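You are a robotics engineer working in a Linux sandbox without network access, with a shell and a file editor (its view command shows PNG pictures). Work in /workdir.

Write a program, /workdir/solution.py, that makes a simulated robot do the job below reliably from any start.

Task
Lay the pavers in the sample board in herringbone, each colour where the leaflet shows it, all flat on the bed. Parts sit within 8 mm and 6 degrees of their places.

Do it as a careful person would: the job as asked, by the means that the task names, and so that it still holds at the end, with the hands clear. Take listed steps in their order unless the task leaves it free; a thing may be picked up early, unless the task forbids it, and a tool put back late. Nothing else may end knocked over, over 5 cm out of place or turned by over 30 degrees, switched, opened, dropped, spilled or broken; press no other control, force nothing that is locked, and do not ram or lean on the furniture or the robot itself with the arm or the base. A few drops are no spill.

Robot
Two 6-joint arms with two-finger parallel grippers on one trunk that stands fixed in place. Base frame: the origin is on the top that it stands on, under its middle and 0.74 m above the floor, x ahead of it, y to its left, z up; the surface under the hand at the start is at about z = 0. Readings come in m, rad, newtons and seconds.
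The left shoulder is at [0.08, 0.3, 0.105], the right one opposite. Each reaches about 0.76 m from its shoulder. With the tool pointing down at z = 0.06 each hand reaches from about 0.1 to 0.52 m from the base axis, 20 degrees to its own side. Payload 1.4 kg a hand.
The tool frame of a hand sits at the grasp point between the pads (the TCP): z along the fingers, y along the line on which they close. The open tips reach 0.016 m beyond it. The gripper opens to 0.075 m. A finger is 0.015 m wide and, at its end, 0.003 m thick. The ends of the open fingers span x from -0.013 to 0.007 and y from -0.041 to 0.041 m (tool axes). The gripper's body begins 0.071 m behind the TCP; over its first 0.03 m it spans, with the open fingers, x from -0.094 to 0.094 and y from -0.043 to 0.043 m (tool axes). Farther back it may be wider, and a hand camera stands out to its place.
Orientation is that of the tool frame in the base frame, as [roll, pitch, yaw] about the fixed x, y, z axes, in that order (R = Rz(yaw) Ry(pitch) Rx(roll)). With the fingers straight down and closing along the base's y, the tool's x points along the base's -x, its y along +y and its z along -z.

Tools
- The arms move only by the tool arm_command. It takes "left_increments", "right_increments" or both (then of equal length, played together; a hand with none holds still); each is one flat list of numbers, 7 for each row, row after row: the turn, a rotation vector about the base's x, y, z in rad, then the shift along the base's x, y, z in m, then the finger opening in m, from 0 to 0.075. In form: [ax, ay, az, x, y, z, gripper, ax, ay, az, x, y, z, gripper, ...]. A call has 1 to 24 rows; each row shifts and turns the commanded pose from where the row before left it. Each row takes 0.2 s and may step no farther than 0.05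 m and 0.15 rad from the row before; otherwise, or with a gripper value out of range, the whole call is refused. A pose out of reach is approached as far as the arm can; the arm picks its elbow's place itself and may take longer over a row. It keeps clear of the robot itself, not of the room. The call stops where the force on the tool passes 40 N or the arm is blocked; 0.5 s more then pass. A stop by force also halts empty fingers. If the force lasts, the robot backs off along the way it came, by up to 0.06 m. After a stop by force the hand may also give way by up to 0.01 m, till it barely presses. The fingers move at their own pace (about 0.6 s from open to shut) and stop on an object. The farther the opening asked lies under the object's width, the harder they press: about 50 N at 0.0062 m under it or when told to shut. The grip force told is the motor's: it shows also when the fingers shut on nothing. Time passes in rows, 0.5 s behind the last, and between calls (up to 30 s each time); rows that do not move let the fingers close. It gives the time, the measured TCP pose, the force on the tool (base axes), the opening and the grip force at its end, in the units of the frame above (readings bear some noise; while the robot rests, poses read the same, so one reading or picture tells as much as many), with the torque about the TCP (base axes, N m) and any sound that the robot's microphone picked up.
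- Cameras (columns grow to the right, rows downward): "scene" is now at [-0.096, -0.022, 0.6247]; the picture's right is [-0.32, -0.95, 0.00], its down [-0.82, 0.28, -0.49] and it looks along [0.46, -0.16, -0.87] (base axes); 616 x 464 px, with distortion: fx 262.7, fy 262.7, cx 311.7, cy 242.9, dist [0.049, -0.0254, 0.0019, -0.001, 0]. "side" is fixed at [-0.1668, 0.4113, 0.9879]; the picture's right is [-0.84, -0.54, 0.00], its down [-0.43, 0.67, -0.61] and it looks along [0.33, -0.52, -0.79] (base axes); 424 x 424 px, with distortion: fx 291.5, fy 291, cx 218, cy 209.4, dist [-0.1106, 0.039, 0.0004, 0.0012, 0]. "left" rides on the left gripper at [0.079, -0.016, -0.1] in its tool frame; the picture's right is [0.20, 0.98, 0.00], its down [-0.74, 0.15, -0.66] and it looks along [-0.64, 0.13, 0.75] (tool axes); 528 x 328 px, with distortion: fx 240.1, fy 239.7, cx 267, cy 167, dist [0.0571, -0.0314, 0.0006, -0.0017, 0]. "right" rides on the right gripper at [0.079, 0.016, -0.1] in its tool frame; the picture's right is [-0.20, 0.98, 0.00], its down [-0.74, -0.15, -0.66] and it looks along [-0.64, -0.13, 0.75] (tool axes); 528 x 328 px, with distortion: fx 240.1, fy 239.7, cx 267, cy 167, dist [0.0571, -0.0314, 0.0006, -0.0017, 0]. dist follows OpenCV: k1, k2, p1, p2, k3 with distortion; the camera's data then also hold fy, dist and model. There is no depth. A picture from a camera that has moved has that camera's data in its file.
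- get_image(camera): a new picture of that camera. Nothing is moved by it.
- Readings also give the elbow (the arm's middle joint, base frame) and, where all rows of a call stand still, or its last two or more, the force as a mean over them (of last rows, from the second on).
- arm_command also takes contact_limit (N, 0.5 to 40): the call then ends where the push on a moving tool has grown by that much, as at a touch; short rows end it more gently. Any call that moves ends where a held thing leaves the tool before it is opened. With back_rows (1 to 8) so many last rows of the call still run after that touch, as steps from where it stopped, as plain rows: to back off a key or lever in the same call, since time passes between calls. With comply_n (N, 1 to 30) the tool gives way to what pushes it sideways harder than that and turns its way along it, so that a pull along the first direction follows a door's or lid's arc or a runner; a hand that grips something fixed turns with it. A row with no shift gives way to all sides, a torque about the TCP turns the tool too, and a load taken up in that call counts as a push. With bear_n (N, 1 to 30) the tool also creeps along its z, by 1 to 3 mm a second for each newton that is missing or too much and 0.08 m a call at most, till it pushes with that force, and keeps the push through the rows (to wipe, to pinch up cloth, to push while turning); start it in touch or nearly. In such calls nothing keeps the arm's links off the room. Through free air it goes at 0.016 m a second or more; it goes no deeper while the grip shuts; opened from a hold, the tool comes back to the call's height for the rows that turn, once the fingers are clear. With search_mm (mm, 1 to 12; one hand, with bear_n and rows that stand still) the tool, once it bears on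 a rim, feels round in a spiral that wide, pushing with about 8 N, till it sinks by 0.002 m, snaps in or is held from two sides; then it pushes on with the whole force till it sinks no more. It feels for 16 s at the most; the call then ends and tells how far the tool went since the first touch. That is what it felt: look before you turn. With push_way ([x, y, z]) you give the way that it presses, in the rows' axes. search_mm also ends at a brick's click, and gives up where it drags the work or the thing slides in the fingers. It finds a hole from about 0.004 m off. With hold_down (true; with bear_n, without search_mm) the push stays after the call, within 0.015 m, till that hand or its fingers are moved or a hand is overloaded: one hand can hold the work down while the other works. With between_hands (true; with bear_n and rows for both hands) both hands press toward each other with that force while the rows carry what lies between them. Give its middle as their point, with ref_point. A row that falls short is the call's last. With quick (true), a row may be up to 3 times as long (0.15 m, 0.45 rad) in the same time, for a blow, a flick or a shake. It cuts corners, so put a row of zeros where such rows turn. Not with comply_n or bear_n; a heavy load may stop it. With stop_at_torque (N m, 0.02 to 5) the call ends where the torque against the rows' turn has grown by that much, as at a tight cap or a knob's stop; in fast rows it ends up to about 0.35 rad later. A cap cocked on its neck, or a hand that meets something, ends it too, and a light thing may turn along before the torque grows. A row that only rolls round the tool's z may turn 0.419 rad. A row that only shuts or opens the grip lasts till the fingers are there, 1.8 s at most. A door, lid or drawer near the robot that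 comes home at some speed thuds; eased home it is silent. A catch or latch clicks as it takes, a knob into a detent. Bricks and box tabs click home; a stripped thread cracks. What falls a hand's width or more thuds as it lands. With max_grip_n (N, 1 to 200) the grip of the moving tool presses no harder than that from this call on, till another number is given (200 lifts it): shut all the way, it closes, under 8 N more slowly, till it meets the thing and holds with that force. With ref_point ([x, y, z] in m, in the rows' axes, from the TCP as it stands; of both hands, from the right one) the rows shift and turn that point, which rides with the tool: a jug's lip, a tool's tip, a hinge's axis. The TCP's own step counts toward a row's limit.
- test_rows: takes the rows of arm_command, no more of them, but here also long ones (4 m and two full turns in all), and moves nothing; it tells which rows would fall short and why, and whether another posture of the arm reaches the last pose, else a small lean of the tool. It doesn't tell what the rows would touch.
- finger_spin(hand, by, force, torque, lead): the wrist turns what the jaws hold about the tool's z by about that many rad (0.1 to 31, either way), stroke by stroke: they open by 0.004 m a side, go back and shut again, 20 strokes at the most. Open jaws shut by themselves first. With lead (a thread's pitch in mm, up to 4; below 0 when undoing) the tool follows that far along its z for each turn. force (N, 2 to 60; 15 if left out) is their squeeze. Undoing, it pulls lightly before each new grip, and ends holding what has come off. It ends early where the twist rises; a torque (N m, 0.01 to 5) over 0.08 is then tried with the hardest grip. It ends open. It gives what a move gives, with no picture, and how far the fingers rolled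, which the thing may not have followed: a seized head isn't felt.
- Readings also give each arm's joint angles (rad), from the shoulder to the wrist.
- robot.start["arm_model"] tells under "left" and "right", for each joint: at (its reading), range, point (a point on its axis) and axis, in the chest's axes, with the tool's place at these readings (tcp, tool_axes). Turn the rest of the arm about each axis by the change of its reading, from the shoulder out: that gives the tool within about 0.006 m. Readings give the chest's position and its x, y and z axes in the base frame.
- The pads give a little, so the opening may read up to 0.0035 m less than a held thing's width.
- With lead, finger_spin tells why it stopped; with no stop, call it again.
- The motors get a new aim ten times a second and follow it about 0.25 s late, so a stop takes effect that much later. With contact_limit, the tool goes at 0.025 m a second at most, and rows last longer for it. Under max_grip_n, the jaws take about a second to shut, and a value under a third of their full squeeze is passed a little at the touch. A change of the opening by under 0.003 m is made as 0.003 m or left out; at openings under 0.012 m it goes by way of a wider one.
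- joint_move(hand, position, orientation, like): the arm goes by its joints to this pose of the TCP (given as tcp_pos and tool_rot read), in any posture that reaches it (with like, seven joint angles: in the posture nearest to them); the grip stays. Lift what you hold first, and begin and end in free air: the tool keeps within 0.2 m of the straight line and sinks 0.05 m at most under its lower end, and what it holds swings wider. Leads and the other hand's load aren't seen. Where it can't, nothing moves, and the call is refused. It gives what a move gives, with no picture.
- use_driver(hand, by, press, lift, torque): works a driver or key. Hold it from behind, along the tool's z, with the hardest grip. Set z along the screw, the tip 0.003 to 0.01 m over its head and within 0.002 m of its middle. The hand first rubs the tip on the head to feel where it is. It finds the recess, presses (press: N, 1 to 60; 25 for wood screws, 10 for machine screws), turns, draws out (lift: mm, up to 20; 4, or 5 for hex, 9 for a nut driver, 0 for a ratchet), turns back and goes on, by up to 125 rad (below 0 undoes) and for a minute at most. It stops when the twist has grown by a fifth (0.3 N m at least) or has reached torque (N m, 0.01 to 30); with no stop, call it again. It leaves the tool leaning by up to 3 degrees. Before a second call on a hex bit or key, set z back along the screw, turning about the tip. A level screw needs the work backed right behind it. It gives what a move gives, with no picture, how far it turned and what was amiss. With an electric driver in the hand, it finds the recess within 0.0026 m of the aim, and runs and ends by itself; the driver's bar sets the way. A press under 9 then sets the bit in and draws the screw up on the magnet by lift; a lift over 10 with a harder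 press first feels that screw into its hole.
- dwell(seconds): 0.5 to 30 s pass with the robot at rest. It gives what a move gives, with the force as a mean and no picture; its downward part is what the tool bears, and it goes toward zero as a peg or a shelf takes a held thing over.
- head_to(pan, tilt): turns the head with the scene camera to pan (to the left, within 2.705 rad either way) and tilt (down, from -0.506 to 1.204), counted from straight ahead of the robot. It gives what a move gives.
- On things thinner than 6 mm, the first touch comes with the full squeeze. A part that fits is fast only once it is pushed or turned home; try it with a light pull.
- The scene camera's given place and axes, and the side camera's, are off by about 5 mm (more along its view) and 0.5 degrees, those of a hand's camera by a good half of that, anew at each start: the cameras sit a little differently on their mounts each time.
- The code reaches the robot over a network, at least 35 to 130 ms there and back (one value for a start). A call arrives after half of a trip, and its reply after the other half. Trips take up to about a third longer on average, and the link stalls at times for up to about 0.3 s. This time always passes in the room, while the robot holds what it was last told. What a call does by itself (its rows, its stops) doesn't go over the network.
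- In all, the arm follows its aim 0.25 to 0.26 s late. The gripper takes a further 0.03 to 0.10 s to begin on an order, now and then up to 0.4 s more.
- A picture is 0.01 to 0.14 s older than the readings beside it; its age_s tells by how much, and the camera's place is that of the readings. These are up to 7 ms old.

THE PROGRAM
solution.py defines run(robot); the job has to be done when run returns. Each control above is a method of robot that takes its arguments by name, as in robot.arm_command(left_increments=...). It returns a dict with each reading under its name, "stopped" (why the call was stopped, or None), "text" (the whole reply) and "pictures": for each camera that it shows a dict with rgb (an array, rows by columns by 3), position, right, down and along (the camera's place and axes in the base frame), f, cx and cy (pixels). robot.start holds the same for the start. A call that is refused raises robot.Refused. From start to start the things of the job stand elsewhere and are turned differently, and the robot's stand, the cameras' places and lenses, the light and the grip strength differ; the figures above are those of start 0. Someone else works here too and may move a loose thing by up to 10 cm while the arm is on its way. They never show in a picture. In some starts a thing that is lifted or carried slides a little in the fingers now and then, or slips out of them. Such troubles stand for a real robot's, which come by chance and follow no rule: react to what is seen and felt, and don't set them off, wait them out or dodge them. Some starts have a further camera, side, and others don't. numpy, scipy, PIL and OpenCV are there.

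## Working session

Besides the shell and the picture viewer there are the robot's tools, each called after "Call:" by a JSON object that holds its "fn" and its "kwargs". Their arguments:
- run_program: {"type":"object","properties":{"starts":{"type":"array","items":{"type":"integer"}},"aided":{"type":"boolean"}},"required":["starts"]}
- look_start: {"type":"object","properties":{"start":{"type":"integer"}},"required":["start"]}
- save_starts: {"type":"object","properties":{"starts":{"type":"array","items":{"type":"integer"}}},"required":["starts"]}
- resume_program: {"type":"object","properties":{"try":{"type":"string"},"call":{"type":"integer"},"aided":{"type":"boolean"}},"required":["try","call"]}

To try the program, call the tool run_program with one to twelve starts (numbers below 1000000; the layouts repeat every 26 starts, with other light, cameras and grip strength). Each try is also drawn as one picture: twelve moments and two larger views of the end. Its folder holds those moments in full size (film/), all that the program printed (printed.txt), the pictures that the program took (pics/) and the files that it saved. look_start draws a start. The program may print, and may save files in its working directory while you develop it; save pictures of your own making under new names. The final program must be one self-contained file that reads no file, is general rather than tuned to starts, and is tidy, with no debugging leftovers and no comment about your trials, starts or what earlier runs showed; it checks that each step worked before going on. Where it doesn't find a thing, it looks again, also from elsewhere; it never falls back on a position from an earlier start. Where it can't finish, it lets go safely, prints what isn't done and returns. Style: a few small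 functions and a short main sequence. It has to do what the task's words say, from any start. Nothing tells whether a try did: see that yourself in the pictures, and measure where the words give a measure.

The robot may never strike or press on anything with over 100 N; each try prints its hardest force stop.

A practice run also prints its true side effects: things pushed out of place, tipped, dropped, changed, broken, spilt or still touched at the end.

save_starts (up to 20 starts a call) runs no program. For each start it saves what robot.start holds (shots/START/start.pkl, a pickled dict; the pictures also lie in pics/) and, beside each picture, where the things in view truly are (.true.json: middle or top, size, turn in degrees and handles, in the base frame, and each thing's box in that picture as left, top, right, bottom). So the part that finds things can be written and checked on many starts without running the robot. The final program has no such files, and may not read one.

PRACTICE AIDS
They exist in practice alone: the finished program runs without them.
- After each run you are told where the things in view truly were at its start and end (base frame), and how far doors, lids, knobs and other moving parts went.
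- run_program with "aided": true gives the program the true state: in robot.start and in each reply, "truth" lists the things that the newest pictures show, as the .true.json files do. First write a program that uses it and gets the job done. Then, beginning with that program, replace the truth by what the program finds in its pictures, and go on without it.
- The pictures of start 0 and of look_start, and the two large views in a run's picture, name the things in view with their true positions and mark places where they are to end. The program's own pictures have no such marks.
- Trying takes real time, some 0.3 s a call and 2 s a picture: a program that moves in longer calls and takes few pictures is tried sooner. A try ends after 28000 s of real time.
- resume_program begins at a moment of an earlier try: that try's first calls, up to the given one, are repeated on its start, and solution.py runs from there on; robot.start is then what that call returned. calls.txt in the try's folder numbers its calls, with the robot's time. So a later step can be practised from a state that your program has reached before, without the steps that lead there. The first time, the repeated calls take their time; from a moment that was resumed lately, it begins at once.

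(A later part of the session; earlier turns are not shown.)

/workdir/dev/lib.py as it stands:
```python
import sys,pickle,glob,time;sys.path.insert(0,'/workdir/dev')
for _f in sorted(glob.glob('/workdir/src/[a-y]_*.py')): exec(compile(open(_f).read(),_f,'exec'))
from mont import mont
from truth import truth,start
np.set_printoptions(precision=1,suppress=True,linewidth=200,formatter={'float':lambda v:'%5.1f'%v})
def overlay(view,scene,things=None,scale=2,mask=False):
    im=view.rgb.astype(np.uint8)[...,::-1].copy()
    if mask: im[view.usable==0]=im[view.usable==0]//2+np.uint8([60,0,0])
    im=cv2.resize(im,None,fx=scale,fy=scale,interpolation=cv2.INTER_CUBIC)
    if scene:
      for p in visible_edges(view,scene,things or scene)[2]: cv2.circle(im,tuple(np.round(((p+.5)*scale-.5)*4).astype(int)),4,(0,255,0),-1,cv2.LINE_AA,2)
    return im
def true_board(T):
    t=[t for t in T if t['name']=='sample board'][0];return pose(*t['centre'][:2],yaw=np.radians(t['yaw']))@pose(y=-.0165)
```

```bash
cd /workdir/runs && ls 015_start19 | grep -v '^ov' ; for s in 19 13 5 0 24 7; do echo == $s; grep -h "tamp" 015_start$s/trace.txt 2>/dev/null| cut -c1-110 | head -30; done
```

```text
align.pkl
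calls.txt
clear0024.png
film
film.png
log.pkl
pics
printed.txt
solution.py
trace.txt
== 19
  74  109.4 tamp True 3.3 [2.5, -1.0, 8.6] true(0.443,0.114,0.025,91,tilt 0)
 151  214.0 tamp False 3.6 [1.9, -1.6, 8.5] true(0.366,0.112,0.025,-179,tilt 0)
 163  230.9 tamp True 2.9 [2.4, -1.6, 5.6] true(0.366,0.112,0.025,-179,tilt 0)
 255  350.9 tamp False 3.9 [0.4, -1.9, 7.0] true(0.421,0.061,0.025,-179,tilt 0)
 267  367.4 tamp False 4.1 [2.0, -1.8, 3.9] true(0.421,0.061,0.025,-179,tilt 0)
 297  411.0 tamp False 3.8 [4.6, -1.4, 1.1] true(0.420,0.060,0.025,-179,tilt 0)
 324  452.6 tamp False 9.7 [2.2, 0.8, 6.5] true(0.420,0.060,0.025,-179,tilt 0)
 346  481.1 tamp False 11.4 [-0.7, -1.3, 7.9] true(0.420,0.061,0.025,-179,tilt 0)
 381  532.8 tamp False 10.9 [4.6, 1.9, 3.1] true(0.419,0.060,0.025,-179,tilt 0)
 410  570.9 tamp False 12.0 [-1.5, -1.1, 9.4] true(0.419,0.060,0.025,-179,tilt 0)
 468  645.3 tamp True -19.5 [2.8, 0.8, 2.1] true(0.415,0.067,0.025,-179,tilt 0)
 537  726.2 tamp False 4.4 [-0.1, -0.5, 6.8] true(0.449,0.014,0.025,92,tilt 0)
 549  743.1 tamp False 4.4 [1.8, -1.4, 7.9] true(0.449,0.014,0.025,92,tilt 0)
 578  780.3 tamp False 7.1 [1.8, -3.1, 2.5] true(0.449,0.014,0.025,92,tilt 0)
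 603  822.9 tamp False 10.2 [1.7, -2.4, 10.9] true(0.449,0.014,0.025,92,tilt 0)
 640  878.4 tamp False 8.7 [1.4, -2.9, 8.0] true(0.449,0.018,0.025,91,tilt 0)
 666  914.6 tamp False 5.9 [3.1, 1.8, 3.9] true(0.449,0.018,0.025,91,tilt 0)
 703  970.7 tamp False 6.9 [2.6, 2.8, 1.1] true(0.449,0.018,0.025,91,tilt 0)
 733 1017.3 tamp False 5.3 [1.6, -0.2, 9.8] true(0.449,0.018,0.025,91,tilt 0)
 762 1055.3 tamp False 6.4 [-3.8, 3.0, 3.5] true(0.449,0.018,0.025,91,tilt 0)
 798 1109.9 tamp False 6.9 [-0.3, 3.8, 6.3] true(0.449,0.018,0.025,91,tilt 0)
 834 1164.4 tamp False 7.2 [-3.4, 4.5, 5.3] true(0.449,0.017,0.025,92,tilt 0)
 879 1234.5 tamp False 11.7 [2.0, -2.1, 11.1] true(0.449,0.018,0.025,92,tilt 0)
 903 1268.1 tamp False 6.7 [-0.4, -1.9, 6.1] true(0.449,0.018,0.025,91,tilt 0)
 938 1320.1 tamp False 6.7 [3.5, 2.7, 1.8] true(0.449,0.017,0.025,91,tilt 0)
 974 1372.6 tamp False 6.8 [3.5, 2.1, 2.8] true(0.449,0.016,0.025,91,tilt 0)
1010 1424.1 tamp False 6.9 [3.6, 2.6, 2.3] true(0.449,0.016,0.025,91,tilt 0)
1046 1474.8 tamp False 7.1 [2.8, 3.8, 2.6] true(0.449,0.015,0.025,91,tilt 0)
== 13
  72  108.5 tamp True 2.7 [1.3, -1.0, 9.1] true(0.426,0.429,0.025,-91,tilt 0)
 117  159.6 tamp True 0.5 [1.5, 0.3, 5.6] true(0.350,0.430,0.025,0,tilt 0)
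 166  214.1 tamp True 0.9 [-0.1, 0.6, 4.5] true(0.399,0.378,0.025,-180,tilt 0)
 208  266.1 tamp True 1.5 [1.6, 0.0, 3.9] true(0.426,0.328,0.025,0,tilt 0)
 249  314.6 tamp True 1.8 [3.2, 0.1, 2.4] true(0.425,0.251,0.025,90,tilt 0)
 315  382.1 tamp False 3.8 [0.5, 0.7, 6.7] true(0.375,0.302,0.025,90,tilt 0)
 327  398.6 tamp False 3.8 [0.5, 0.5, 8.6] true(0.375,0.302,0.025,90,tilt 0)
 363  454.1 tamp False 4.8 [-0.4, -2.2, 7.0] true(0.375,0.302,0.025,90,tilt 0)
 396  501.6 tamp True 3.5 [2.3, 2.5, 4.4] true(0.375,0.302,0.025,90,tilt 0)
 470  607.1 tamp True 0.9 [0.9, 0.9, 5.0] true(0.398,0.171,0.025,0,tilt 0)
 514  662.4 tamp False 3.5 [-1.0, 0.9, 11.4] true(0.323,0.353,0.025,90,tilt 0)
 526  679.7 tamp False 3.8 [-1.7, -0.2, 8.5] true(0.323,0.353,0.025,90,tilt 0)
 555  724.2 tamp True 2.8 [-0.1, -2.0, 6.7] true(0.323,0.354,0.025,90,tilt 0)
 616  809.5 tamp True 1.9 [-0.9, -1.3, 4.7] true(0.270,0.403,0.025,-90,tilt 0)
 695  920.4 tamp True 1.4 [1.7, -0.4, 8.8] true(0.349,0.223,0.025,180,tilt 0)
 755  996.1 tamp False 4.1 [-2.8, -0.7, 13.4] true(0.296,0.274,0.025,-179,tilt 0)
 767 1013.5 tamp False 4.0 [-1.3, -0.5, 11.3] true(0.296,0.274,0.025,-179,tilt 0)
 796 1056.1 tamp False 4.2 [-6.3, 0.5, 10.2] true(0.300,0.274,0.025,-180,tilt 0)
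 828 1104.3 tamp False 3.7 [-5.1, -1.6, 8.6] true(0.301,0.274,0.025,180,tilt 0)
 858 1145.4 tamp False 3.8 [0.7, -1.9, 7.3] true(0.301,0.275,0.025,180,tilt 0)
 894 1186.4 tamp True 2.9 [1.0, -1.7, 16.2] true(0.301,0.277,0.025,179,tilt 0)
 950 1253.4 tamp True 1.8 [-0.6, -0.6, 8.6] true(0.269,0.328,0.025,90,tilt 0)
1019 1335.8 tamp False 5.1 [-0.5, 2.2, 5.9] true(0.320,0.170,0.025,0,tilt 0)
1031 1353.0 tamp False 5.2 [-0.1, 2.4, 4.7] true(0.320,0.170,0.025,0,tilt 0)
1059 1392.2 tamp False 56.5 [-3.7, -7.5, 34.7] true(0.320,0.170,0.025,0,tilt 0)
1087 1430.8 tamp False 5.4 [-1.7, -1.1, 10.6] true(0.321,0.170,0.025,0,tilt 0)
1114 1465.5 tamp False 5.9 [-2.2, 1.0, 10.2] true(0.321,0.170,0.025,0,tilt 0)
1147 1512.3 tamp False 4.9 [-4.6, -2.0, 12.3] true(0.325,0.171,0.025,0,tilt 0)
1174 1548.3 tamp False 5.9 [-1.7, -0.1, 9.3] true(0.325,0.171,0.025,0,tilt 0)
1202 1586.5 tamp False 6.4 [-2.2, 1.4, 10.3] true(0.325,0.171,0.025,0,tilt 0)
== 5
  76  107.0 tamp True 2.5 [-1.5, 2.4, 6.7] true(0.178,-0.248,0.025,99,tilt 0)
 119  160.8 tamp True 2.2 [0.8, 0.3, 10.1] true(0.185,-0.324,0.025,96,tilt 0)
 164  217.0 tamp True 2.2 [-0.3, 0.8, 8.2] true(0.231,-0.267,0.025,97,tilt 0)
 213  275.3 tamp True 2.5 [0.6, 0.0, 8.7] true(0.277,-0.233,0.025,7,tilt 0)
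 257  323.6 tamp True 2.6 [0.6, 0.6, 7.8] true(0.354,-0.224,0.025,6,tilt 0)
 304  379.2 tamp False 4.0 [1.0, 0.1, 9.9] true(0.309,-0.282,0.025,7,tilt 0)
 316  395.7 tamp False 3.9 [0.6, 0.2, 9.3] true(0.309,-0.282,0.025,7,tilt 0)
 351  451.2 tamp False 4.1 [3.2, 1.4, 4.4] true(0.309,-0.282,0.025,7,tilt 0)
 381  495.5 tamp False 4.1 [-3.4, -0.5, 6.8] true(0.309,-0.282,0.025,7,tilt 0)
 418  556.4 tamp False 4.0 [2.0, 2.5, 5.2] true(0.309,-0.282,0.025,7,tilt 0)
 452  606.9 tamp False 4.1 [-3.1, -1.4, 5.1] true(0.309,-0.282,0.025,7,tilt 0)
== 0
  97  131.9 tamp True 2.4 [-0.3, 1.5, 7.3] true(0.391,-0.134,0.025,90,tilt 0)
 141  185.8 tamp True 1.3 [0.9, 1.2, 5.1] true(0.313,-0.136,0.025,-180,tilt 0)
 187  238.4 tamp True 1.9 [2.0, -0.6, 8.5] true(0.364,-0.186,0.025,1,tilt 0)
 251  308.5 tamp True 2.6 [0.3, -1.2, 7.6] true(0.393,-0.236,0.025,1,tilt 0)
 290  353.4 tamp True 2.0 [1.1, -1.1, 4.7] true(0.394,-0.312,0.025,-89,tilt 0)
 334  409.9 tamp True 2.7 [-0.7, -0.1, 7.9] true(0.342,-0.262,0.025,91,tilt 0)
 420  523.8 tamp True 1.0 [1.8, -0.2, 8.0] true(0.370,-0.391,0.025,1,tilt 0)
 463  574.6 tamp False 4.3 [-1.8, 0.7, 10.5] true(0.288,-0.211,0.025,91,tilt 0)
 475  591.7 tamp False 4.1 [-0.6, 0.0, 12.3] true(0.288,-0.211,0.025,91,tilt 0)
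 501  625.3 tamp False 9.1 [-6.2, 1.1, 15.7] true(0.291,-0.211,0.025,91,tilt 0)
 540  671.8 tamp False 3.5 [0.0, 2.2, 8.3] true(0.293,-0.214,0.025,92,tilt 0)
 585  728.4 tamp False 9.5 [-4.4, -3.8, 13.0] true(0.289,-0.214,0.025,93,tilt 0)
 612  765.2 tamp False 9.6 [-4.6, -0.5, 11.9] true(0.289,-0.214,0.025,93,tilt 0)
 637  799.9 tamp False 10.5 [-2.4, 2.9, 6.5] true(0.289,-0.214,0.025,93,tilt 0)
 671  850.3 tamp False 10.4 [-3.3, 0.5, 9.9] true(0.293,-0.214,0.025,91,tilt 0)
 697  885.4 tamp False 11.3 [-1.8, 2.1, 7.1] true(0.293,-0.215,0.025,91,tilt 0)
== 24
  68  105.4 tamp True 1.5 [1.3, 0.1, 7.8] true(0.434,-0.380,0.025,87,tilt 0)
 116  163.3 tamp True 0.3 [-0.3, -0.6, 4.8] true(0.436,-0.300,0.025,-93,tilt 0)
 160  217.9 tamp True 0.9 [0.1, 0.4, 6.1] true(0.382,-0.351,0.025,-93,tilt 0)
 208  278.7 tamp True 0.8 [-0.4, -1.8, 6.9] true(0.330,-0.371,0.025,-3,tilt 0)
 251  334.1 tamp True 0.1 [0.4, 0.4, 4.7] true(0.255,-0.368,0.025,177,tilt 0)
 298  393.6 tamp True 1.1 [1.2, -1.9, 7.2] true(0.306,-0.320,0.025,-3,tilt 0)
 342  450.2 tamp True 1.7 [-0.6, -1.7, 8.7] true(0.177,-0.337,0.025,87,tilt 0)
 398  518.0 tamp True 2.4 [0.1, -0.8, 7.4] true(0.361,-0.273,0.025,177,tilt 0)
 442  572.3 tamp True 1.6 [2.0, 1.9, 3.5] true(0.415,-0.223,0.025,-3,tilt 0)
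 493  638.3 tamp True 2.8 [-0.6, -1.7, 8.0] true(0.230,-0.290,0.025,-93,tilt 0)
 618  821.8 tamp True 0.9 [0.2, -1.7, 9.7] true(0.286,-0.242,0.025,87,tilt 0)
 667  883.3 tamp True 1.8 [-1.0, 1.4, 8.6] true(0.337,-0.220,0.025,-93,tilt 0)
 919 1277.0 tamp True 1.2 [-1.0, 1.5, 7.5] true(0.181,-0.261,0.025,-94,tilt 0)
== 7
  72  108.3 tamp False 5.4 [0.5, -0.2, 6.3] true(0.325,-0.023,0.025,175,tilt 0)
  84  125.7 tamp False 3.7 [0.8, 0.1, 8.5] true(0.325,-0.023,0.025,175,tilt 0)
 112  169.8 tamp False 9.8 [0.0, 0.7, 10.2] true(0.326,-0.023,0.025,175,tilt 0)
 135  202.5 tamp False 4.2 [1.2, -0.9, 9.0] true(0.326,-0.023,0.025,175,tilt 0)
 186  271.0 tamp False 4.5 [0.7, 1.3, 10.3] true(0.329,-0.023,0.025,-179,tilt 0)
 248  349.1 tamp True 3.1 [1.9, 1.2, 9.0] true(0.325,-0.025,0.025,175,tilt 0)
 305  412.9 tamp True 3.2 [1.0, 0.9, 6.7] true(0.401,-0.031,0.025,175,tilt 0)
 358  473.5 tamp False 4.9 [-0.3, 2.0, 9.4] true(0.358,0.023,0.025,175,tilt 0)
 370  490.6 tamp False 5.0 [-1.6, 1.3, 10.7] true(0.358,0.023,0.025,176,tilt 0)
 417  560.1 tamp False 4.9 [3.6, 2.1, 2.8] true(0.359,0.024,0.025,176,tilt 0)
 510  672.9 tamp True 2.2 [3.0, -1.8, 9.2] true(0.355,0.024,0.025,176,tilt 0)
 554  727.5 tamp True 2.8 [2.9, -0.8, 9.5] true(0.335,0.076,0.025,-6,tilt 0)
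 596  776.8 tamp True 2.6 [-0.4, -1.0, 8.4] true(0.339,0.151,0.025,-94,tilt 0)
 645  837.6 tamp True 3.4 [1.1, -0.9, 6.8] true(0.388,0.095,0.025,86,tilt 0)
 694  897.0 tamp True 1.2 [1.7, -0.4, 5.6] true(0.371,0.231,0.025,176,tilt 0)
 825 1065.6 tamp False 5.8 [2.5, -1.3, 9.1] true(0.434,0.041,0.025,85,tilt 0)
 836 1082.3 tamp False 5.4 [2.5, -1.4, 2.8] true(0.434,0.041,0.025,85,tilt 0)
 865 1126.9 tamp False 4.8 [-3.3, 3.2, 3.8] true(0.434,0.041,0.025,85,tilt 0)
 901 1184.0 tamp False 20.1 [2.2, -1.7, 0.2] true(0.434,0.041,0.025,85,tilt 0)
 934 1239.4 tamp False 4.5 [-3.3, 4.4, 2.5] true(0.432,0.041,0.025,86,tilt 0)
 962 1284.3 tamp False 5.9 [-4.0, 3.2, 3.7] true(0.432,0.041,0.025,86,tilt 0)
```

```bash
cd /workdir/runs && for s in 19 13 5 0 24 7; do echo == $s; grep -h "tamp\|  pick \| pick [lr]\|picked" 015_start$s/trace.txt | awk '/ pick [lr]/{l=$4" "$7; n=1} /picked/{p=1; h=$0; sub(/.*tips/,"",h); sub(/bias.*/,"",h)} /tamp/{if(p) printf "%s %s felt %s | ", l,h,$5; p=0}'; echo; done; sed -n '/^ *13[0-9] /,/^ *16[5-9] /p' 015_start19/trace.txt | cut -c1-190
```

```text
== 19
left -0.15  [ -1.0   0.3   2.4]  felt 3.3 | left -0.15  [ -1.1   0.5   3.1]  felt 3.6 | left -0.30  [ -1.1   0.5   3.1]  felt 3.9 | left -0.30  [ -1.1   0.5   3.1]  felt 4.4 | 
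== 13
left -0.00  [ -1.0  -3.2  -1.7]  felt 2.7 | left -0.00  [ -1.0  -3.1  -1.5]  felt 0.5 | left -0.00  [ -1.0  -3.2  -1.6]  felt 0.9 | left -0.00  [ -1.0  -3.2  -1.6]  felt 1.5 | left -0.00  [ -1.0  -3.2  -1.6]  felt 1.8 | left -0.30  [ -1.0  -3.2  -1.6]  felt 3.8 | left -0.00  [ -1.0  -3.2  -1.6]  felt 0.9 | left -0.30  [ -1.0  -3.2  -1.6]  felt 3.5 | left 0.30  [ -1.0  -3.2  -1.6]  felt 1.9 | left -0.00  [ -1.0  -3.2  -1.6]  felt 1.4 | left -0.30  [ -1.0  -3.2  -1.6]  felt 4.1 | left 0.15  [ -1.0  -3.2  -1.6]  felt 1.8 | left 0.60  [ -1.0  -3.2  -1.6]  felt 5.1 | 
== 5
right 0.30  [ -2.3  -1.7   2.5]  felt 2.5 | right -0.00  [ -2.4  -1.7   2.5]  felt 2.2 | right -0.00  [ -2.3  -1.7   2.5]  felt 2.2 | right -0.00  [ -2.3  -1.7   2.5]  felt 2.5 | right -0.00  [ -2.3  -1.7   2.5]  felt 2.6 | right -0.15  [ -2.3  -1.7   2.5]  felt 4.0 | 
== 0
right -0.15  [  1.7   1.7   2.5]  felt 2.4 | right -0.00  [  1.6   1.7   2.5]  felt 1.3 | right -0.15  [  1.6   1.7   2.5]  felt 1.9 | right 0.30  [  1.6   1.7   2.5]  felt 2.6 | right -0.00  [  1.6   1.7   2.5]  felt 2.0 | right -0.15  [  1.6   1.7   2.5]  felt 2.7 | right -0.00  [  1.6   1.7   2.5]  felt 1.0 | right -0.30  [  1.6   1.7   2.5]  felt 4.3 | 
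== 24
right -0.00  [  6.1  -0.2  -2.1]  felt 1.5 | right -0.00  [  6.1  -0.2  -2.1]  felt 0.3 | right -0.00  [  6.1  -0.2  -2.2]  felt 0.9 | right -0.00  [  6.1  -0.2  -2.2]  felt 0.8 | right -0.00  [  6.1  -0.2  -2.2]  felt 0.1 | right -0.00  [  6.1  -0.2  -2.2]  felt 1.1 | right 0.15  [  6.1  -0.2  -2.2]  felt 1.7 | right -0.15  [  6.1  -0.2  -2.2]  felt 2.4 | right -0.15  [  6.1  -0.2  -2.2]  felt 1.6 | right 0.30  [  6.1  -0.2  -2.2]  felt 2.8 | right -0.00  [  6.1  -0.2  -2.2]  felt 0.9 | right -0.30  [  6.1  -0.2  -2.2]  felt 1.8 | right 0.30  [  6.1  -0.2  -2.2]  felt 1.2 | 
== 7
right -0.15  [ -3.4   1.5   3.4]  felt 5.4 | right -0.15  [ -3.4   1.5   3.3]  felt 4.5 | right -0.00  [ -3.4   1.5   3.3]  felt 3.1 | right -0.15  [ -3.4   1.5   3.3]  felt 3.2 | right -0.30  [ -3.4   1.5   3.3]  felt 4.9 | left -0.00  [ -0.4  -0.4   3.0]  felt 2.2 | left -0.00  [ -0.4  -0.4   3.0]  felt 2.8 | left -0.00  [ -0.4  -0.4   3.0]  felt 2.6 | left -0.00  [ -0.4  -0.4   3.0]  felt 3.4 | left -0.00  [ -0.4  -0.4   3.0]  felt 1.2 | left -0.30  [ -0.4  -0.4   3.0]  felt 5.8 | 
 130  191.7   go True tip [364.7 109.2  64.2] err [ -0.6   0.1  -1.3] F [1.0, 0.5, -1.1]
 131  191.7   align held [  0.0   0.0   0.0   0.0   0.0   0.0] 0.74 sd [  0.0   0.0   0.0   0.0   0.0   0.0]
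 131  191.7   align held [ -0.1  -0.1   0.6  -0.1  -0.7  -0.0] 0.78 sd [  0.2   0.1   0.4   0.3   0.4   0.1]
 131  191.7   align cam [  0.1  -0.1  -1.3  -0.2   0.4  -0.2] 0.85 0.00 sd [  1.7   0.8   2.0   0.3   0.4   0.3]
 131  191.7 lower 51 err [ -0.1  -0.9  50.8  -0.7   0.4   0.1] miss 1.1 aim [-128.0  -2.4] lag [-12, 7, -2, 2, 11, 12]
 132  193.9   go True tip [366.0 108.1  58.8] err [  0.7  -1.0   1.6] F [0.3, 0.6, -1.3]
 133  193.9   align held [  0.0  -0.0   0.0   0.0  -0.0   0.0] 0.87 sd [  0.0   0.0   0.0   0.0   0.0   0.0]
 133  193.9   align held [ -0.0  -0.0   0.0  -0.1  -0.0  -0.0] 0.87 sd [  0.2   0.1   0.3   0.3   0.3   0.1]
 133  193.9   align cam [  0.3  -0.0  -0.7  -0.1   0.2  -0.2] 0.87 0.00 sd [  1.5   0.7   1.7   0.3   0.3   0.2]
 133  193.9 lower 43 err [  1.0   0.2  44.8  -0.5   0.2   0.2] miss 1.2 aim [-128.0  -2.4] lag [-12, 4, 8, -6, 14, 12]
 134  195.5   go True tip [365.8 108.6  55.4] err [  0.5  -0.5  -0.2] F [0.2, -0.6, -1.7]
 135  195.5   align held [  0.0   0.0   0.0   0.0  -0.0  -0.0] 0.88 sd [  0.0   0.0   0.0   0.0   0.0   0.0]
 135  195.5   align held [ -0.1  -0.0   0.1  -0.1   0.1   0.0] 0.87 sd [  0.2   0.1   0.3   0.3   0.3   0.1]
 135  195.5   align cam [  0.0  -0.4  -0.6  -0.1   0.1  -0.1] 0.88 0.83 sd [  1.4   0.6   1.5   0.2   0.3   0.2]
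 135  195.5 lower 41 err [  0.9   0.4  41.3  -0.3   0.4   0.3] miss 1.0 aim [-128.0  -2.4] lag [-11, 5, 5, -1, 13, -4]
 136  197.4   go True tip [367.3 109.2  48.3] err [ -1.2   0.0  -1.3] F [0.8, -0.3, -1.2]
 137  197.4   align held [  0.0  -0.0   0.0   0.0  -0.0   0.0] 0.83 sd [  0.0   0.0   0.0   0.0   0.0   0.0]
 137  197.4   align held [ -0.1  -0.0   0.0  -0.0  -0.1   0.0] 0.85 sd [  0.2   0.1   0.3   0.3   0.3   0.1]
 137  197.4   align cam [ -0.2   0.0  -0.1  -0.1   0.1  -0.1] 0.85 0.85 sd [  1.2   0.5   1.3   0.2   0.3   0.2]
 137  197.4 lower 35 err [ -0.1  -1.0  33.7   0.3   1.0   0.0] miss 0.9 aim [-128.0   0.8] lag [-8, 4, 2, -1, 10, -6]
 138  199.2   go True tip [368.1 109.1  44.5] err [ -0.3  -0.1   0.8] F [0.3, -0.6, -1.2]
 139  199.2   align held [  0.0   0.0  -0.0  -0.0   0.0  -0.0] 0.86 sd [  0.0   0.0   0.0   0.0   0.0   0.0]
 139  199.2   align held [ -0.2  -0.0   0.1  -0.1   0.0   0.0] 0.86 sd [  0.2   0.1   0.3   0.3   0.3   0.1]
 139  199.2   align cam [ -0.4  -0.2  -0.0  -0.1   0.3  -0.0] 0.85 0.85 sd [  1.1   0.5   1.1   0.1   0.2   0.2]
 139  199.2 lower 29 err [  0.2   0.0  29.9   0.3   0.9   0.1] miss 0.1 aim [-128.0   0.8] lag [-9, 4, 5, -6, 9, -5]
 140  201.1   go True tip [367.9 111.0  36.7] err [ -0.5  -0.3  -1.1] F [0.3, -0.1, -1.4]
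 141  201.1   align held [  0.0   0.0   0.0   0.0  -0.0   0.0] 0.85 sd [  0.0   0.0   0.0   0.0   0.0   0.0]
 141  201.1   align held [ -0.2  -0.1   0.1  -0.1  -0.0   0.0] 0.89 sd [  0.2   0.1   0.3   0.3   0.3   0.1]
 141  201.1   align cam [  0.3   0.1  -0.2  -0.0   0.2  -0.1] 0.90 0.77 sd [  1.0   0.4   0.9   0.1   0.2   0.1]
 141  201.1 lower 23 err [  0.2  -0.8  22.2   0.3   1.4   0.2] miss 0.9 aim [-130.2   0.7] lag [-8, 2, 4, -5, 9, -6]
 146  206.5   align cam [ -0.3   0.8   0.4   0.1  -0.6   0.2] 0.90 0.67 0.86 sd [  0.7   0.3   0.5   0.1   0.2   0.1]
 148  210.9   go True tip [366.9 111.4  40.3] err [  0.4  -0.7   7.3] F [1.9, -1.6, 8.5]
 149  210.9   align cam [  0.2  -1.0  -0.5  -0.0   0.3  -0.1] 0.87 0.81 0.90 sd [  0.6   0.2   0.4   0.2   0.2   0.2]
 149  210.9   feel [366.6 112.1  33.0] at [366.6 110.3  40.6] [1.9, -1.6, 8.5]
 151  214.0 tamp False 3.6 [1.9, -1.6, 8.5] true(0.366,0.112,0.025,-179,tilt 0)
 151  214.0 !! HIGH 3.6
 151  214.0 laid False -0.8,-0.9,-0.1 miss 0.4
 151  214.0 !! not seated
 155  217.8   align cam [  1.5  -1.5  -0.5   0.2  -0.2   0.3] 0.78 0.48 sd [  0.7   0.4   0.9   0.1   0.3   0.1]
 156  217.8   align held [ -0.5  -1.3   0.0   0.0   0.0   0.4] 0.84 sd [  0.2   0.1   0.0   0.0   0.0   0.2]
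 156  217.8 fallen 0.84 dark(0.366,0.112,0.025,1) tilt 0 true(0.366,0.112,0.025,-179,tilt 0) 0
 157  217.8   align cam [ -0.2   0.4   0.7   0.1  -0.3   0.1] 0.89 0.67 0.86 sd [  0.5   0.3   0.5   0.1   0.2   0.1]
 160  227.9   go True tip [365.4 111.3  40.5] err [ -0.2  -1.0   7.5] F [2.4, -1.6, 5.6]
 161  227.9   align cam [  0.5   0.6   0.4   0.0   0.2  -0.2] 0.88 0.73 0.89 sd [  0.6   0.2   0.4   0.2   0.2   0.2]
 161  227.9   feel [365.5 112.3  33.0] at [364.9 111.9  39.9] [2.4, -1.6, 5.6]
 163  230.9 tamp True 2.9 [2.4, -1.6, 5.6] true(0.366,0.112,0.025,-179,tilt 0)
 163  230.9 laid True -0.7,-1.5,-0.1 | -0.9,-0.2,-0.4 miss 1.7
 163  230.9 !! recover True
 163  230.9 ==== FILL 3 ('dark', 1, 0.5, -1.7, 0.3)
 166  238.4   test []
```

```bash
cd /workdir/runs && grep -v "align\|  go \|feel\|lower \|test" 015_start24/trace.txt | sed -n '/^ *49[0-9] /,$p' | cut -c1-200 | head -120
```

```text
 493  638.3 tamp True 2.8 [-0.6, -1.7, 8.0] true(0.230,-0.290,0.025,-93,tilt 0)
 493  638.3 laid True -2.3,0.8,-0.1 | 0.5,-1.5,0.6 | -0.4,2.0,0.2 | -2.5,-1.4,-0.1 | -3.0,0.7,0.3 | 0.7,0.8,0.3 | -0.2,-0.6,0.3 | 0.1,2.3,-0.9 | -0.8,-0.8,0.2 | 0.8,0.6,0.3 miss 0.8
 493  638.3 ==== FILL 11 ('dark', 3, 2.5, 0.7, 0.7)
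 497  644.8 pick left dark(0.510,0.181,0.013,-74) lean -0.30 q [-13.4  42.0  67.9  61.4 -14.9 -59.4]
 498  647.2 !! STOP  the force on the tool passed its limit at 40 N (the reading
 499  649.5 !! STOP  the arm was blocked (hand on something outside); the comman
 499  649.5 !! pick failed
 504  653.1 fallen 0.00 dark(0.510,0.181,0.013,-74) tilt 0 true(0.504,0.185,0.013,-74,tilt 0) 0
 507  654.9 fallen 0.00 dark(0.510,0.181,0.013,-74) tilt 0 true(0.504,0.185,0.013,-74,tilt 0) 0
 510  657.0 fallen 0.00 dark(0.510,0.181,0.013,-74) tilt 0 true(0.504,0.185,0.013,-74,tilt 0) 0
 511  658.8 !! recover False
 533  688.9 !! survey 5 + 10
 533  688.9 board(0.314,-0.299,0.000,177) buff(0.443,0.013,0.013,-3) red(-0.001,-0.112,0.013,155) dark(0.510,0.180,0.013,107) buff(0.434,-0.807,0.013,8) dark(-0.160,-0.230,0.013,90)
 536  705.0 pick left dark(0.510,0.180,0.013,107) lean 0.30 q [ -4.0  35.7  84.1  53.9 -16.0 111.8]
 557  733.2 picked hold [ -0.2  -0.5   0.8   0.4  23.0   0.6] tips [  3.0   1.6  -2.1] bias [ -0.5  -0.1  -0.0  -0.1   0.2  -0.5] [  2.2  -0.6   2.0]
 569  750.4 relay
 574  759.6 pick right dark(0.159,-0.000,0.013,44) lean -0.00 q [ 71.0  20.0 101.9  55.5  -0.1 -27.1]
 586  778.8 picked hold [  1.0   0.4   3.2  -0.6  -0.3  -0.2] tips [  6.1  -0.2  -2.2] bias [ -0.2   0.6   0.3   1.5   0.1   0.1] [ 12.7  -3.5   0.6]
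 618  821.8 tamp True 0.9 [0.2, -1.7, 9.7] true(0.286,-0.242,0.025,87,tilt 0)
 618  821.8 laid True -2.3,0.8,0.2 | 0.2,-1.7,1.1 | -0.9,0.8,0.5 | -2.4,-1.1,-0.0 | -3.7,-0.1,0.2 | 0.9,-0.2,-0.2 | -0.1,-0.0,0.4 | -2.7,1.9,-0.9 | 0.6,0.5,0.4 | 1.7,1.1,0.6 | 0.0,1.1,0.1 miss 0.7
 618  821.8 ==== FILL 12 ('buff', 2, 3, 0.0, 0.7)
 619  824.0 !! STOP  the arm was blocked (hand on something outside); the comman
 621  824.0 pick right buff(0.443,0.013,0.013,-3) lean -0.30 q [ 41.9  45.5  61.5  58.3 -12.3 -43.6]
 642  850.0 picked hold [ -2.6   0.8   2.4  -0.1 -18.2   0.4] tips [  6.1  -0.2  -2.2] bias [ -0.2   0.4   0.5   1.4   0.1  -0.0] [ 13.1  -3.3   1.2]
 654  865.6 slid [  1.0   0.2]
 667  883.3 tamp True 1.8 [-1.0, 1.4, 8.6] true(0.337,-0.220,0.025,-93,tilt 0)
 667  883.3 laid True -2.1,0.9,0.2 | 0.1,-1.9,1.0 | -0.7,0.5,0.3 | -2.0,-1.6,-0.1 | -4.4,-0.1,0.2 | 0.8,0.1,-0.4 | -0.1,-0.0,0.4 | -2.8,2.7,-1.0 | 2.2,-1.0,-0.7 | 1.5,1.1,0.6 | -0.8,-0.1,0.4 | 0.4,1.0
 667  883.3 ==== FILL 13 ('buff', 5, 2, 0.3, 1.3)
 668  886.4 !! STOP  the arm was blocked (hand on something outside); the comman
 669  886.4 !! push
 669  886.4 push right buff(0.434,-0.807,0.013,8) to [421.6 -722.7] tilt 52 0.0 q [-53.6  52.0  73.9   3.5 -21.8 -108.0]
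 694  924.2 fallen 0.36 buff(0.419,-0.740,0.013,-72) tilt 0 true(0.419,-0.734,0.013,11,tilt 0) 0
 697  929.5 fallen 0.69 buff(0.424,-0.735,0.013,5) tilt 0 true(0.419,-0.734,0.013,11,tilt 0) 0
 697  929.5 !! recover True
 698  936.4 !! STOP  the arm was blocked (hand on something outside); the comman
 699  936.4 !! push
 699  936.4 push right buff(0.424,-0.735,0.013,5) to [414.4 -629.9] tilt 40 0.0 q [-42.6  54.1  59.1  32.0 -25.5  56.3]
 728  979.8 fallen 0.90 buff(0.407,-0.656,0.013,8) tilt 0 true(0.404,-0.652,0.013,9,tilt 0) 0
 728  979.8 !! recover True
 729  985.8 !! STOP  the arm was blocked (hand on something outside); the comman
 731  985.8 refused
 732  990.0 !! STOP  the arm was blocked (hand on something outside); the comman
 734  990.0 pick right buff(0.407,-0.656,0.013,-82) lean -0.30 q [-45.6  43.6  64.0  55.1 -10.4 -34.3]
 756 1018.3 !! pick failed
 761 1024.2 fallen 0.76 buff(0.409,-0.661,0.013,-81) tilt 0 true(0.403,-0.655,0.013,10,tilt 0) 0
 761 1024.2 !! recover True
 764 1031.4 refused
 767 1035.5 pick right buff(0.409,-0.661,0.013,-171) lean 0.60 q [-62.3  37.6  89.2  38.1  31.8 -111.2]
 793 1072.5 picked hold [ -6.1   0.4  -8.7   0.1  38.3  -0.2] tips [  6.1  -0.2  -2.2] bias [ -0.7   0.3   0.6   1.7   0.7  -1.2] [ 14.1  -4.6   1.5]
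 799 1090.0 !! STOP  the force on the tool passed its limit at 42 N (the reading
 800 1090.0 slid [  2.6  -1.1]
 804 1100.7 !! STOP  the force on the tool passed its limit at 42 N (the reading
 805 1100.7 !! slid [ -3.4   2.3]
 807 1106.6 !! STOP  the force on the tool passed its limit at 41 N (the reading
 808 1106.6 !! slid [ -4.3   0.4]
 810 1112.2 !! STOP  the force on the tool passed its limit at 40 N (the reading
 812 1115.9 !! STOP  the force on the tool passed its limit at 41 N (the reading
 814 1119.7 !! STOP  the force on the tool passed its limit at 40 N (the reading
 816 1123.5 !! STOP  the force on the tool passed its limit at 40 N (the reading
 818 1127.0 !! STOP  the force on the tool passed its limit at 40 N (the reading
 820 1130.6 !! STOP  the force on the tool passed its limit at 40 N (the reading
 822 1134.1 !! STOP  the force on the tool passed its limit at 40 N (the reading
 824 1137.7 !! STOP  the force on the tool passed its limit at 40 N (the reading
 826 1141.4 !! STOP  the force on the tool passed its limit at 41 N (the reading
 832 1148.5 laid False -2.1,0.9,0.2 | 0.0,-1.4,0.9 | -2.2,0.5,-0.0 | -1.7,-1.4,-0.0 | -4.3,0.1,0.1 | 0.3,-0.7,0.2 | 0.2,-0.8,-0.4 | -1.2,1.7,-0.3 | 1.6,-1.6,-0.3 | -1.8,2.6,0.6 | -0.5,-0.4,0.4 | 1.3,-
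 832 1148.5 !! not seated
 837 1152.8 fallen 0.86 buff(0.208,-0.223,0.035,83) tilt 40 true(0.204,-0.222,0.036,-97,tilt 40) 0
 837 1152.8 !! recover True
 842 1167.1 refused
 845 1171.2 pick right buff(0.208,-0.223,0.035,83) lean -0.30 q [ 52.4   5.0 125.0  68.6 -11.4  29.6]
 858 1191.5 picked hold [  0.3   0.7   0.5   0.1 -17.7   0.2] tips [  6.1  -0.2  -2.2] bias [ -0.6   0.8   0.5   0.4   0.3  -0.7] [ 13.4  -5.3   4.7]
 863 1201.7 slid [ -0.8  -1.5]
 870 1211.4 relay
 873 1214.3 refused
 876 1217.2 refused
 879 1220.2 pick right buff(0.099,-0.600,0.013,1) lean 0.30 q [-67.4  15.8 112.0  56.0 -16.3  69.0]
 892 1236.6 picked hold [  0.2   0.5   2.4   0.4  17.3  -0.1] tips [  6.1  -0.2  -2.2] bias [ -0.5   1.2   0.6   0.6   0.4  -0.9] [ 13.9  -5.7   3.7]
 903 1254.7 slid [  0.9   3.8]
 919 1277.0 tamp True 1.2 [-1.0, 1.5, 7.5] true(0.181,-0.261,0.025,-94,tilt 0)
 919 1277.0 laid True -2.1,0.9,0.2 | -0.0,-1.1,0.8 | -2.7,-1.5,-0.3 | -1.0,-1.6,0.1 | -3.0,0.9,-0.2 | 0.0,0.0,0.6 | -0.1,-1.8,-0.7 | -1.5,-1.4,-0.5 | 1.4,-2.2,-0.2 | -2.0,3.6,0.0 | -1.2,0.3,-0.1 | 0.4
 919 1277.0 ==== FILL 14 ('red', 4.5, 3, 0.0, 0.7)
 922 1279.6 refused
 925 1284.0 refused
 928 1288.3 refused
 931 1292.6 refused
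 936 1303.3 refused
 938 1303.3 refused
 941 1309.3 refused
 944 1313.7 refused
 946 1313.7 refused
 949 1320.0 refused
 952 1324.4 refused
 954 1324.4 refused
 956 1329.9 refused
 958 1333.5 refused
 960 1337.1 refused
 961 1337.1 refused
 962 1337.1 refused
 963 1337.1 refused
 965 1343.4 refused
 966 1343.4 refused
 968 1347.8 refused
 970 1351.7 refused
 972 1355.3 !! push
 972 1355.3 push right red(-0.001,-0.112,0.013,155) to [-78.3 -76.6] tilt 17 0.03 q [ 95.9 -29.8 148.9  46.2  11.4  59.0]
 985 1379.5 !! right hand row 5 (row 5: the arm would meet the robot's body; short by 0.003 m and 0.0 rad)
 986 1380.3 !! right hand row 1 (row 1: the arm would meet the robot's body; short by 0.005 m and 0.017 rad)
 987 1381.4 !! right hand row 1 (row 1: the arm would meet the robot's body; short by 0.009 m and 0.07 rad)
 988 1382.5 !! STOP  the force on the tool passed its limit at 40 N (the reading
 990 1382.5 fallen 0.63 red(-0.069,-0.068,0.013,154) tilt 0 true(-0.064,-0.072,0.013,155,tilt 0) 0
 990 1382.5 !! recover True
 993 1390.9 refused
 994 1394.1 !! right hand row 1 (row 1: the arm would meet the robot's body; short by 0.004 m and 0.017 rad)
 995 1395.0 !! right hand row 1 (row 1: the arm would meet the robot's body; short by 0.009 m and 0.052 rad)
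 997 1395.0 refused
 999 1400.2 !! right hand row 1 (row 1: the arm would meet the robot's body; short by 0.009 m and 0.052 rad)
1000 1401.0 !! right hand row 1 (row 1: the arm would meet the robot's body; short by 0.011 m and 0.07 rad)
```

View /workdir/runs/015_start24/film.png

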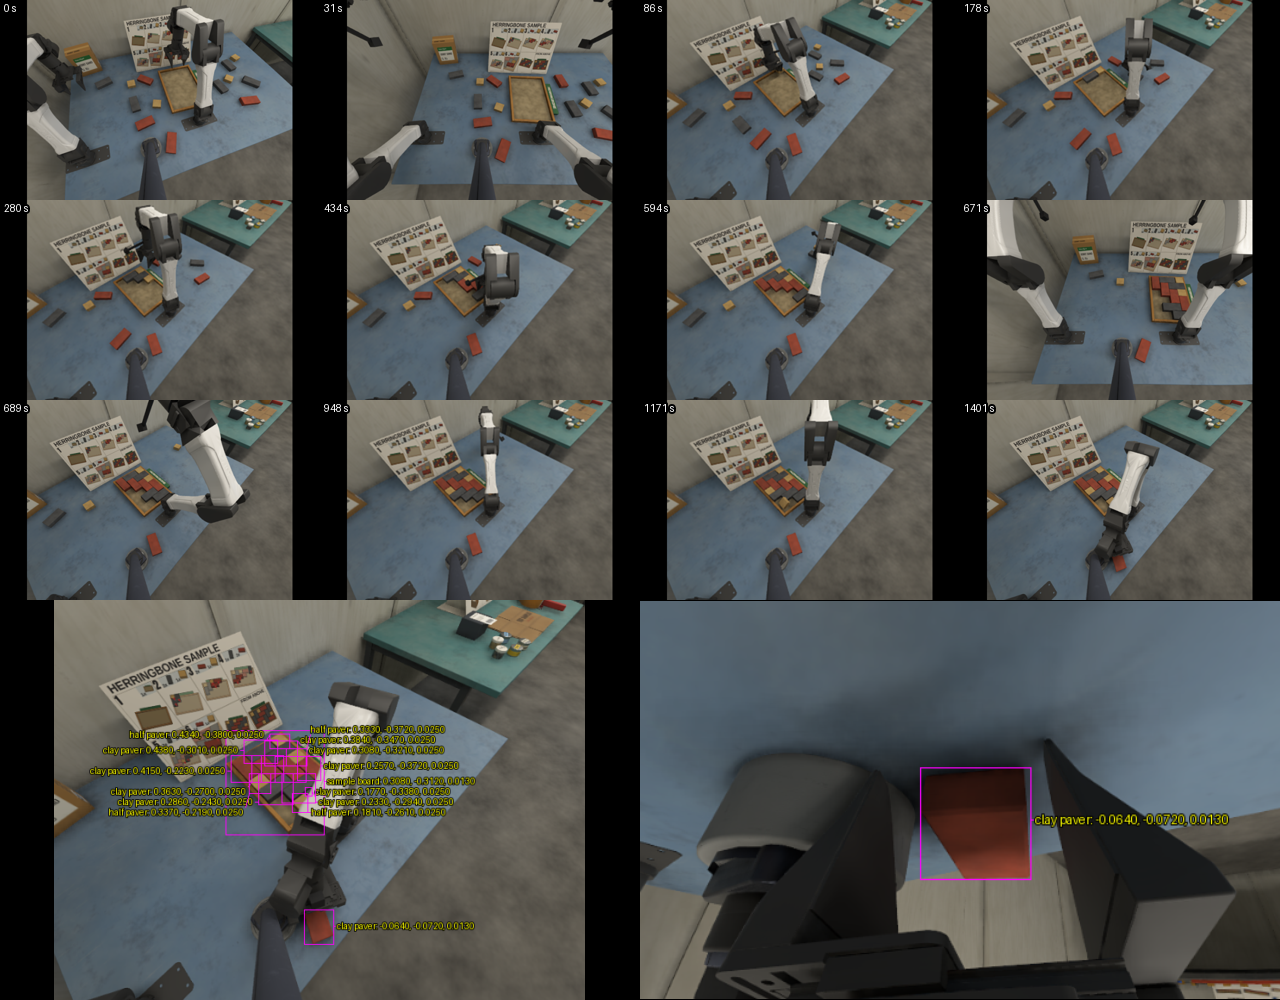

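```bash
cd /workdir && cat dev/x1.py; python3 dev/x1.py runs/015_start24 493 500;python3 dev/x1.py runs/015_start24 618 620; python3 dev/x1.py runs/015_start24 667 669;  python3 dev/x1.py runs/015_start24 797 800; ls runs/015_start24/film
```

```text
exec(open('dev/lib.py').read())
L=pickle.load(open(sys.argv[1]+'/log.pkl','rb'))
for n in range(int(sys.argv[2]),int(sys.argv[3])+1):
    name,k,o=L[n]
    side=[s for s in('left','right') if s+'_increments' in k or k.get('camera')==s]
    s=side[0] if side else 'left'
    print(n,name,len(k.get(s+'_increments',[]))//7,o.get('clock'),o.get(s+'_tcp_pos'),o.get(s+'_opening'),o.get(s+'_finger_force'),o.get('stopped'),[ (t['name'][:4],t['centre'],t['yaw']) for t in o.get('truth',[]) if o.get(s+'_tcp_pos') is not None and norm(np.subtract(t['centre'],o[s+'_tcp_pos'])[:2])<.04 and 'paver' in t['name']] if name=='get_image' else '')
493 arm_command 3 638.3 [0.2263, -0.2956, 0.0888] 0.0301 0.0 None 
494 arm_command 8 641.3 [0.3515, -0.4236, 0.1294] 0.0301 0.1 None 
495 arm_command 14 644.8 [0.3842, -0.6359, 0.3966] 0.0301 0.1 None 
496 test_rows 18 None None None None None 
497 test_rows 18 None None None None None 
498 arm_command 14 647.2 [0.3998, 0.558, 0.4212] 0.0747 0.1 stopped in row 8 (left hand): the force on the tool passed its limit at 40 N (the readings are from after the stop); the commanded pose is now the measured one 
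499 arm_command 15 649.5 [0.3996, 0.5635, 0.3834] 0.0741 0.0 stopped in row 9 (left hand): the arm was blocked (hand on something outside); the commanded pose is now the measured one 
500 arm_command 4 651.0 [0.4054, 0.5564, 0.3927] 0.0741 0.1 None 
618 arm_command 3 821.8 [0.2987, -0.2388, 0.0929] 0.0301 0.1 None 
619 arm_command 7 824.0 [0.4231, 0.5273, 0.3325] 0.0745 0.1 stopped in row 7 (left hand): the arm was blocked (hand on something outside); the commanded pose is now the measured one 
620 test_rows 18 None None None None None 
667 arm_command 4 883.3 [0.332, -0.2169, 0.0898] 0.0299 0.0 None 
668 arm_command 7 886.4 [0.4183, 0.527, 0.3371] 0.0745 0.0 stopped in row 7 (left hand): the arm was blocked (hand on something outside); the commanded pose is now the measured one 
669 test_rows 18 None None None None None 
797 arm_command 8 1085.3 [0.1873, -0.2131, 0.0498] 0.0497 51.0 None 
798 get_image 0 None None None None None []
799 arm_command 24 1090.0 [0.1925, -0.2206, 0.0374] 0.0495 50.8 stopped in row 18 (right hand): the force on the tool passed its limit at 42 N (the readings are from after the stop); the commanded pose is now the measured one 
800 get_image 0 None None None None None []
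00_0s.png
01_31s.png
02_86s.png
03_178s.png
04_280s.png
05_434s.png
06_594s.png
07_671s.png
08_689s.png
09_948s.png
10_1171s.png
11_1401s.png
```

```bash
cd /workdir && ls shots/24 shots/24/pics; python3 - <<'E'
import cv2,numpy as np,glob,os
ims=[]
for s in range(26):
    f=f'shots/{s}/pics/000_scene.png'
    im=cv2.resize(cv2.imread(f),(308,232));cv2.putText(im,str(s),(5,20),0,.7,(0,255,255),2);ims.append(im)
while len(ims)%6: ims.append(ims[0]*0)
cv2.imwrite('/tmp/a.png',np.vstack([np.hstack(ims[i:i+6]) for i in range(0,len(ims),6)]))
E
```

```text
shots/24:
pics
start.pkl

shots/24/pics:
000_left.json
000_left.png
000_left.true.json
000_right.json
000_right.png
000_right.true.json
000_scene.json
000_scene.png
000_scene.true.json
000_side.json
000_side.png
000_side.true.json
```

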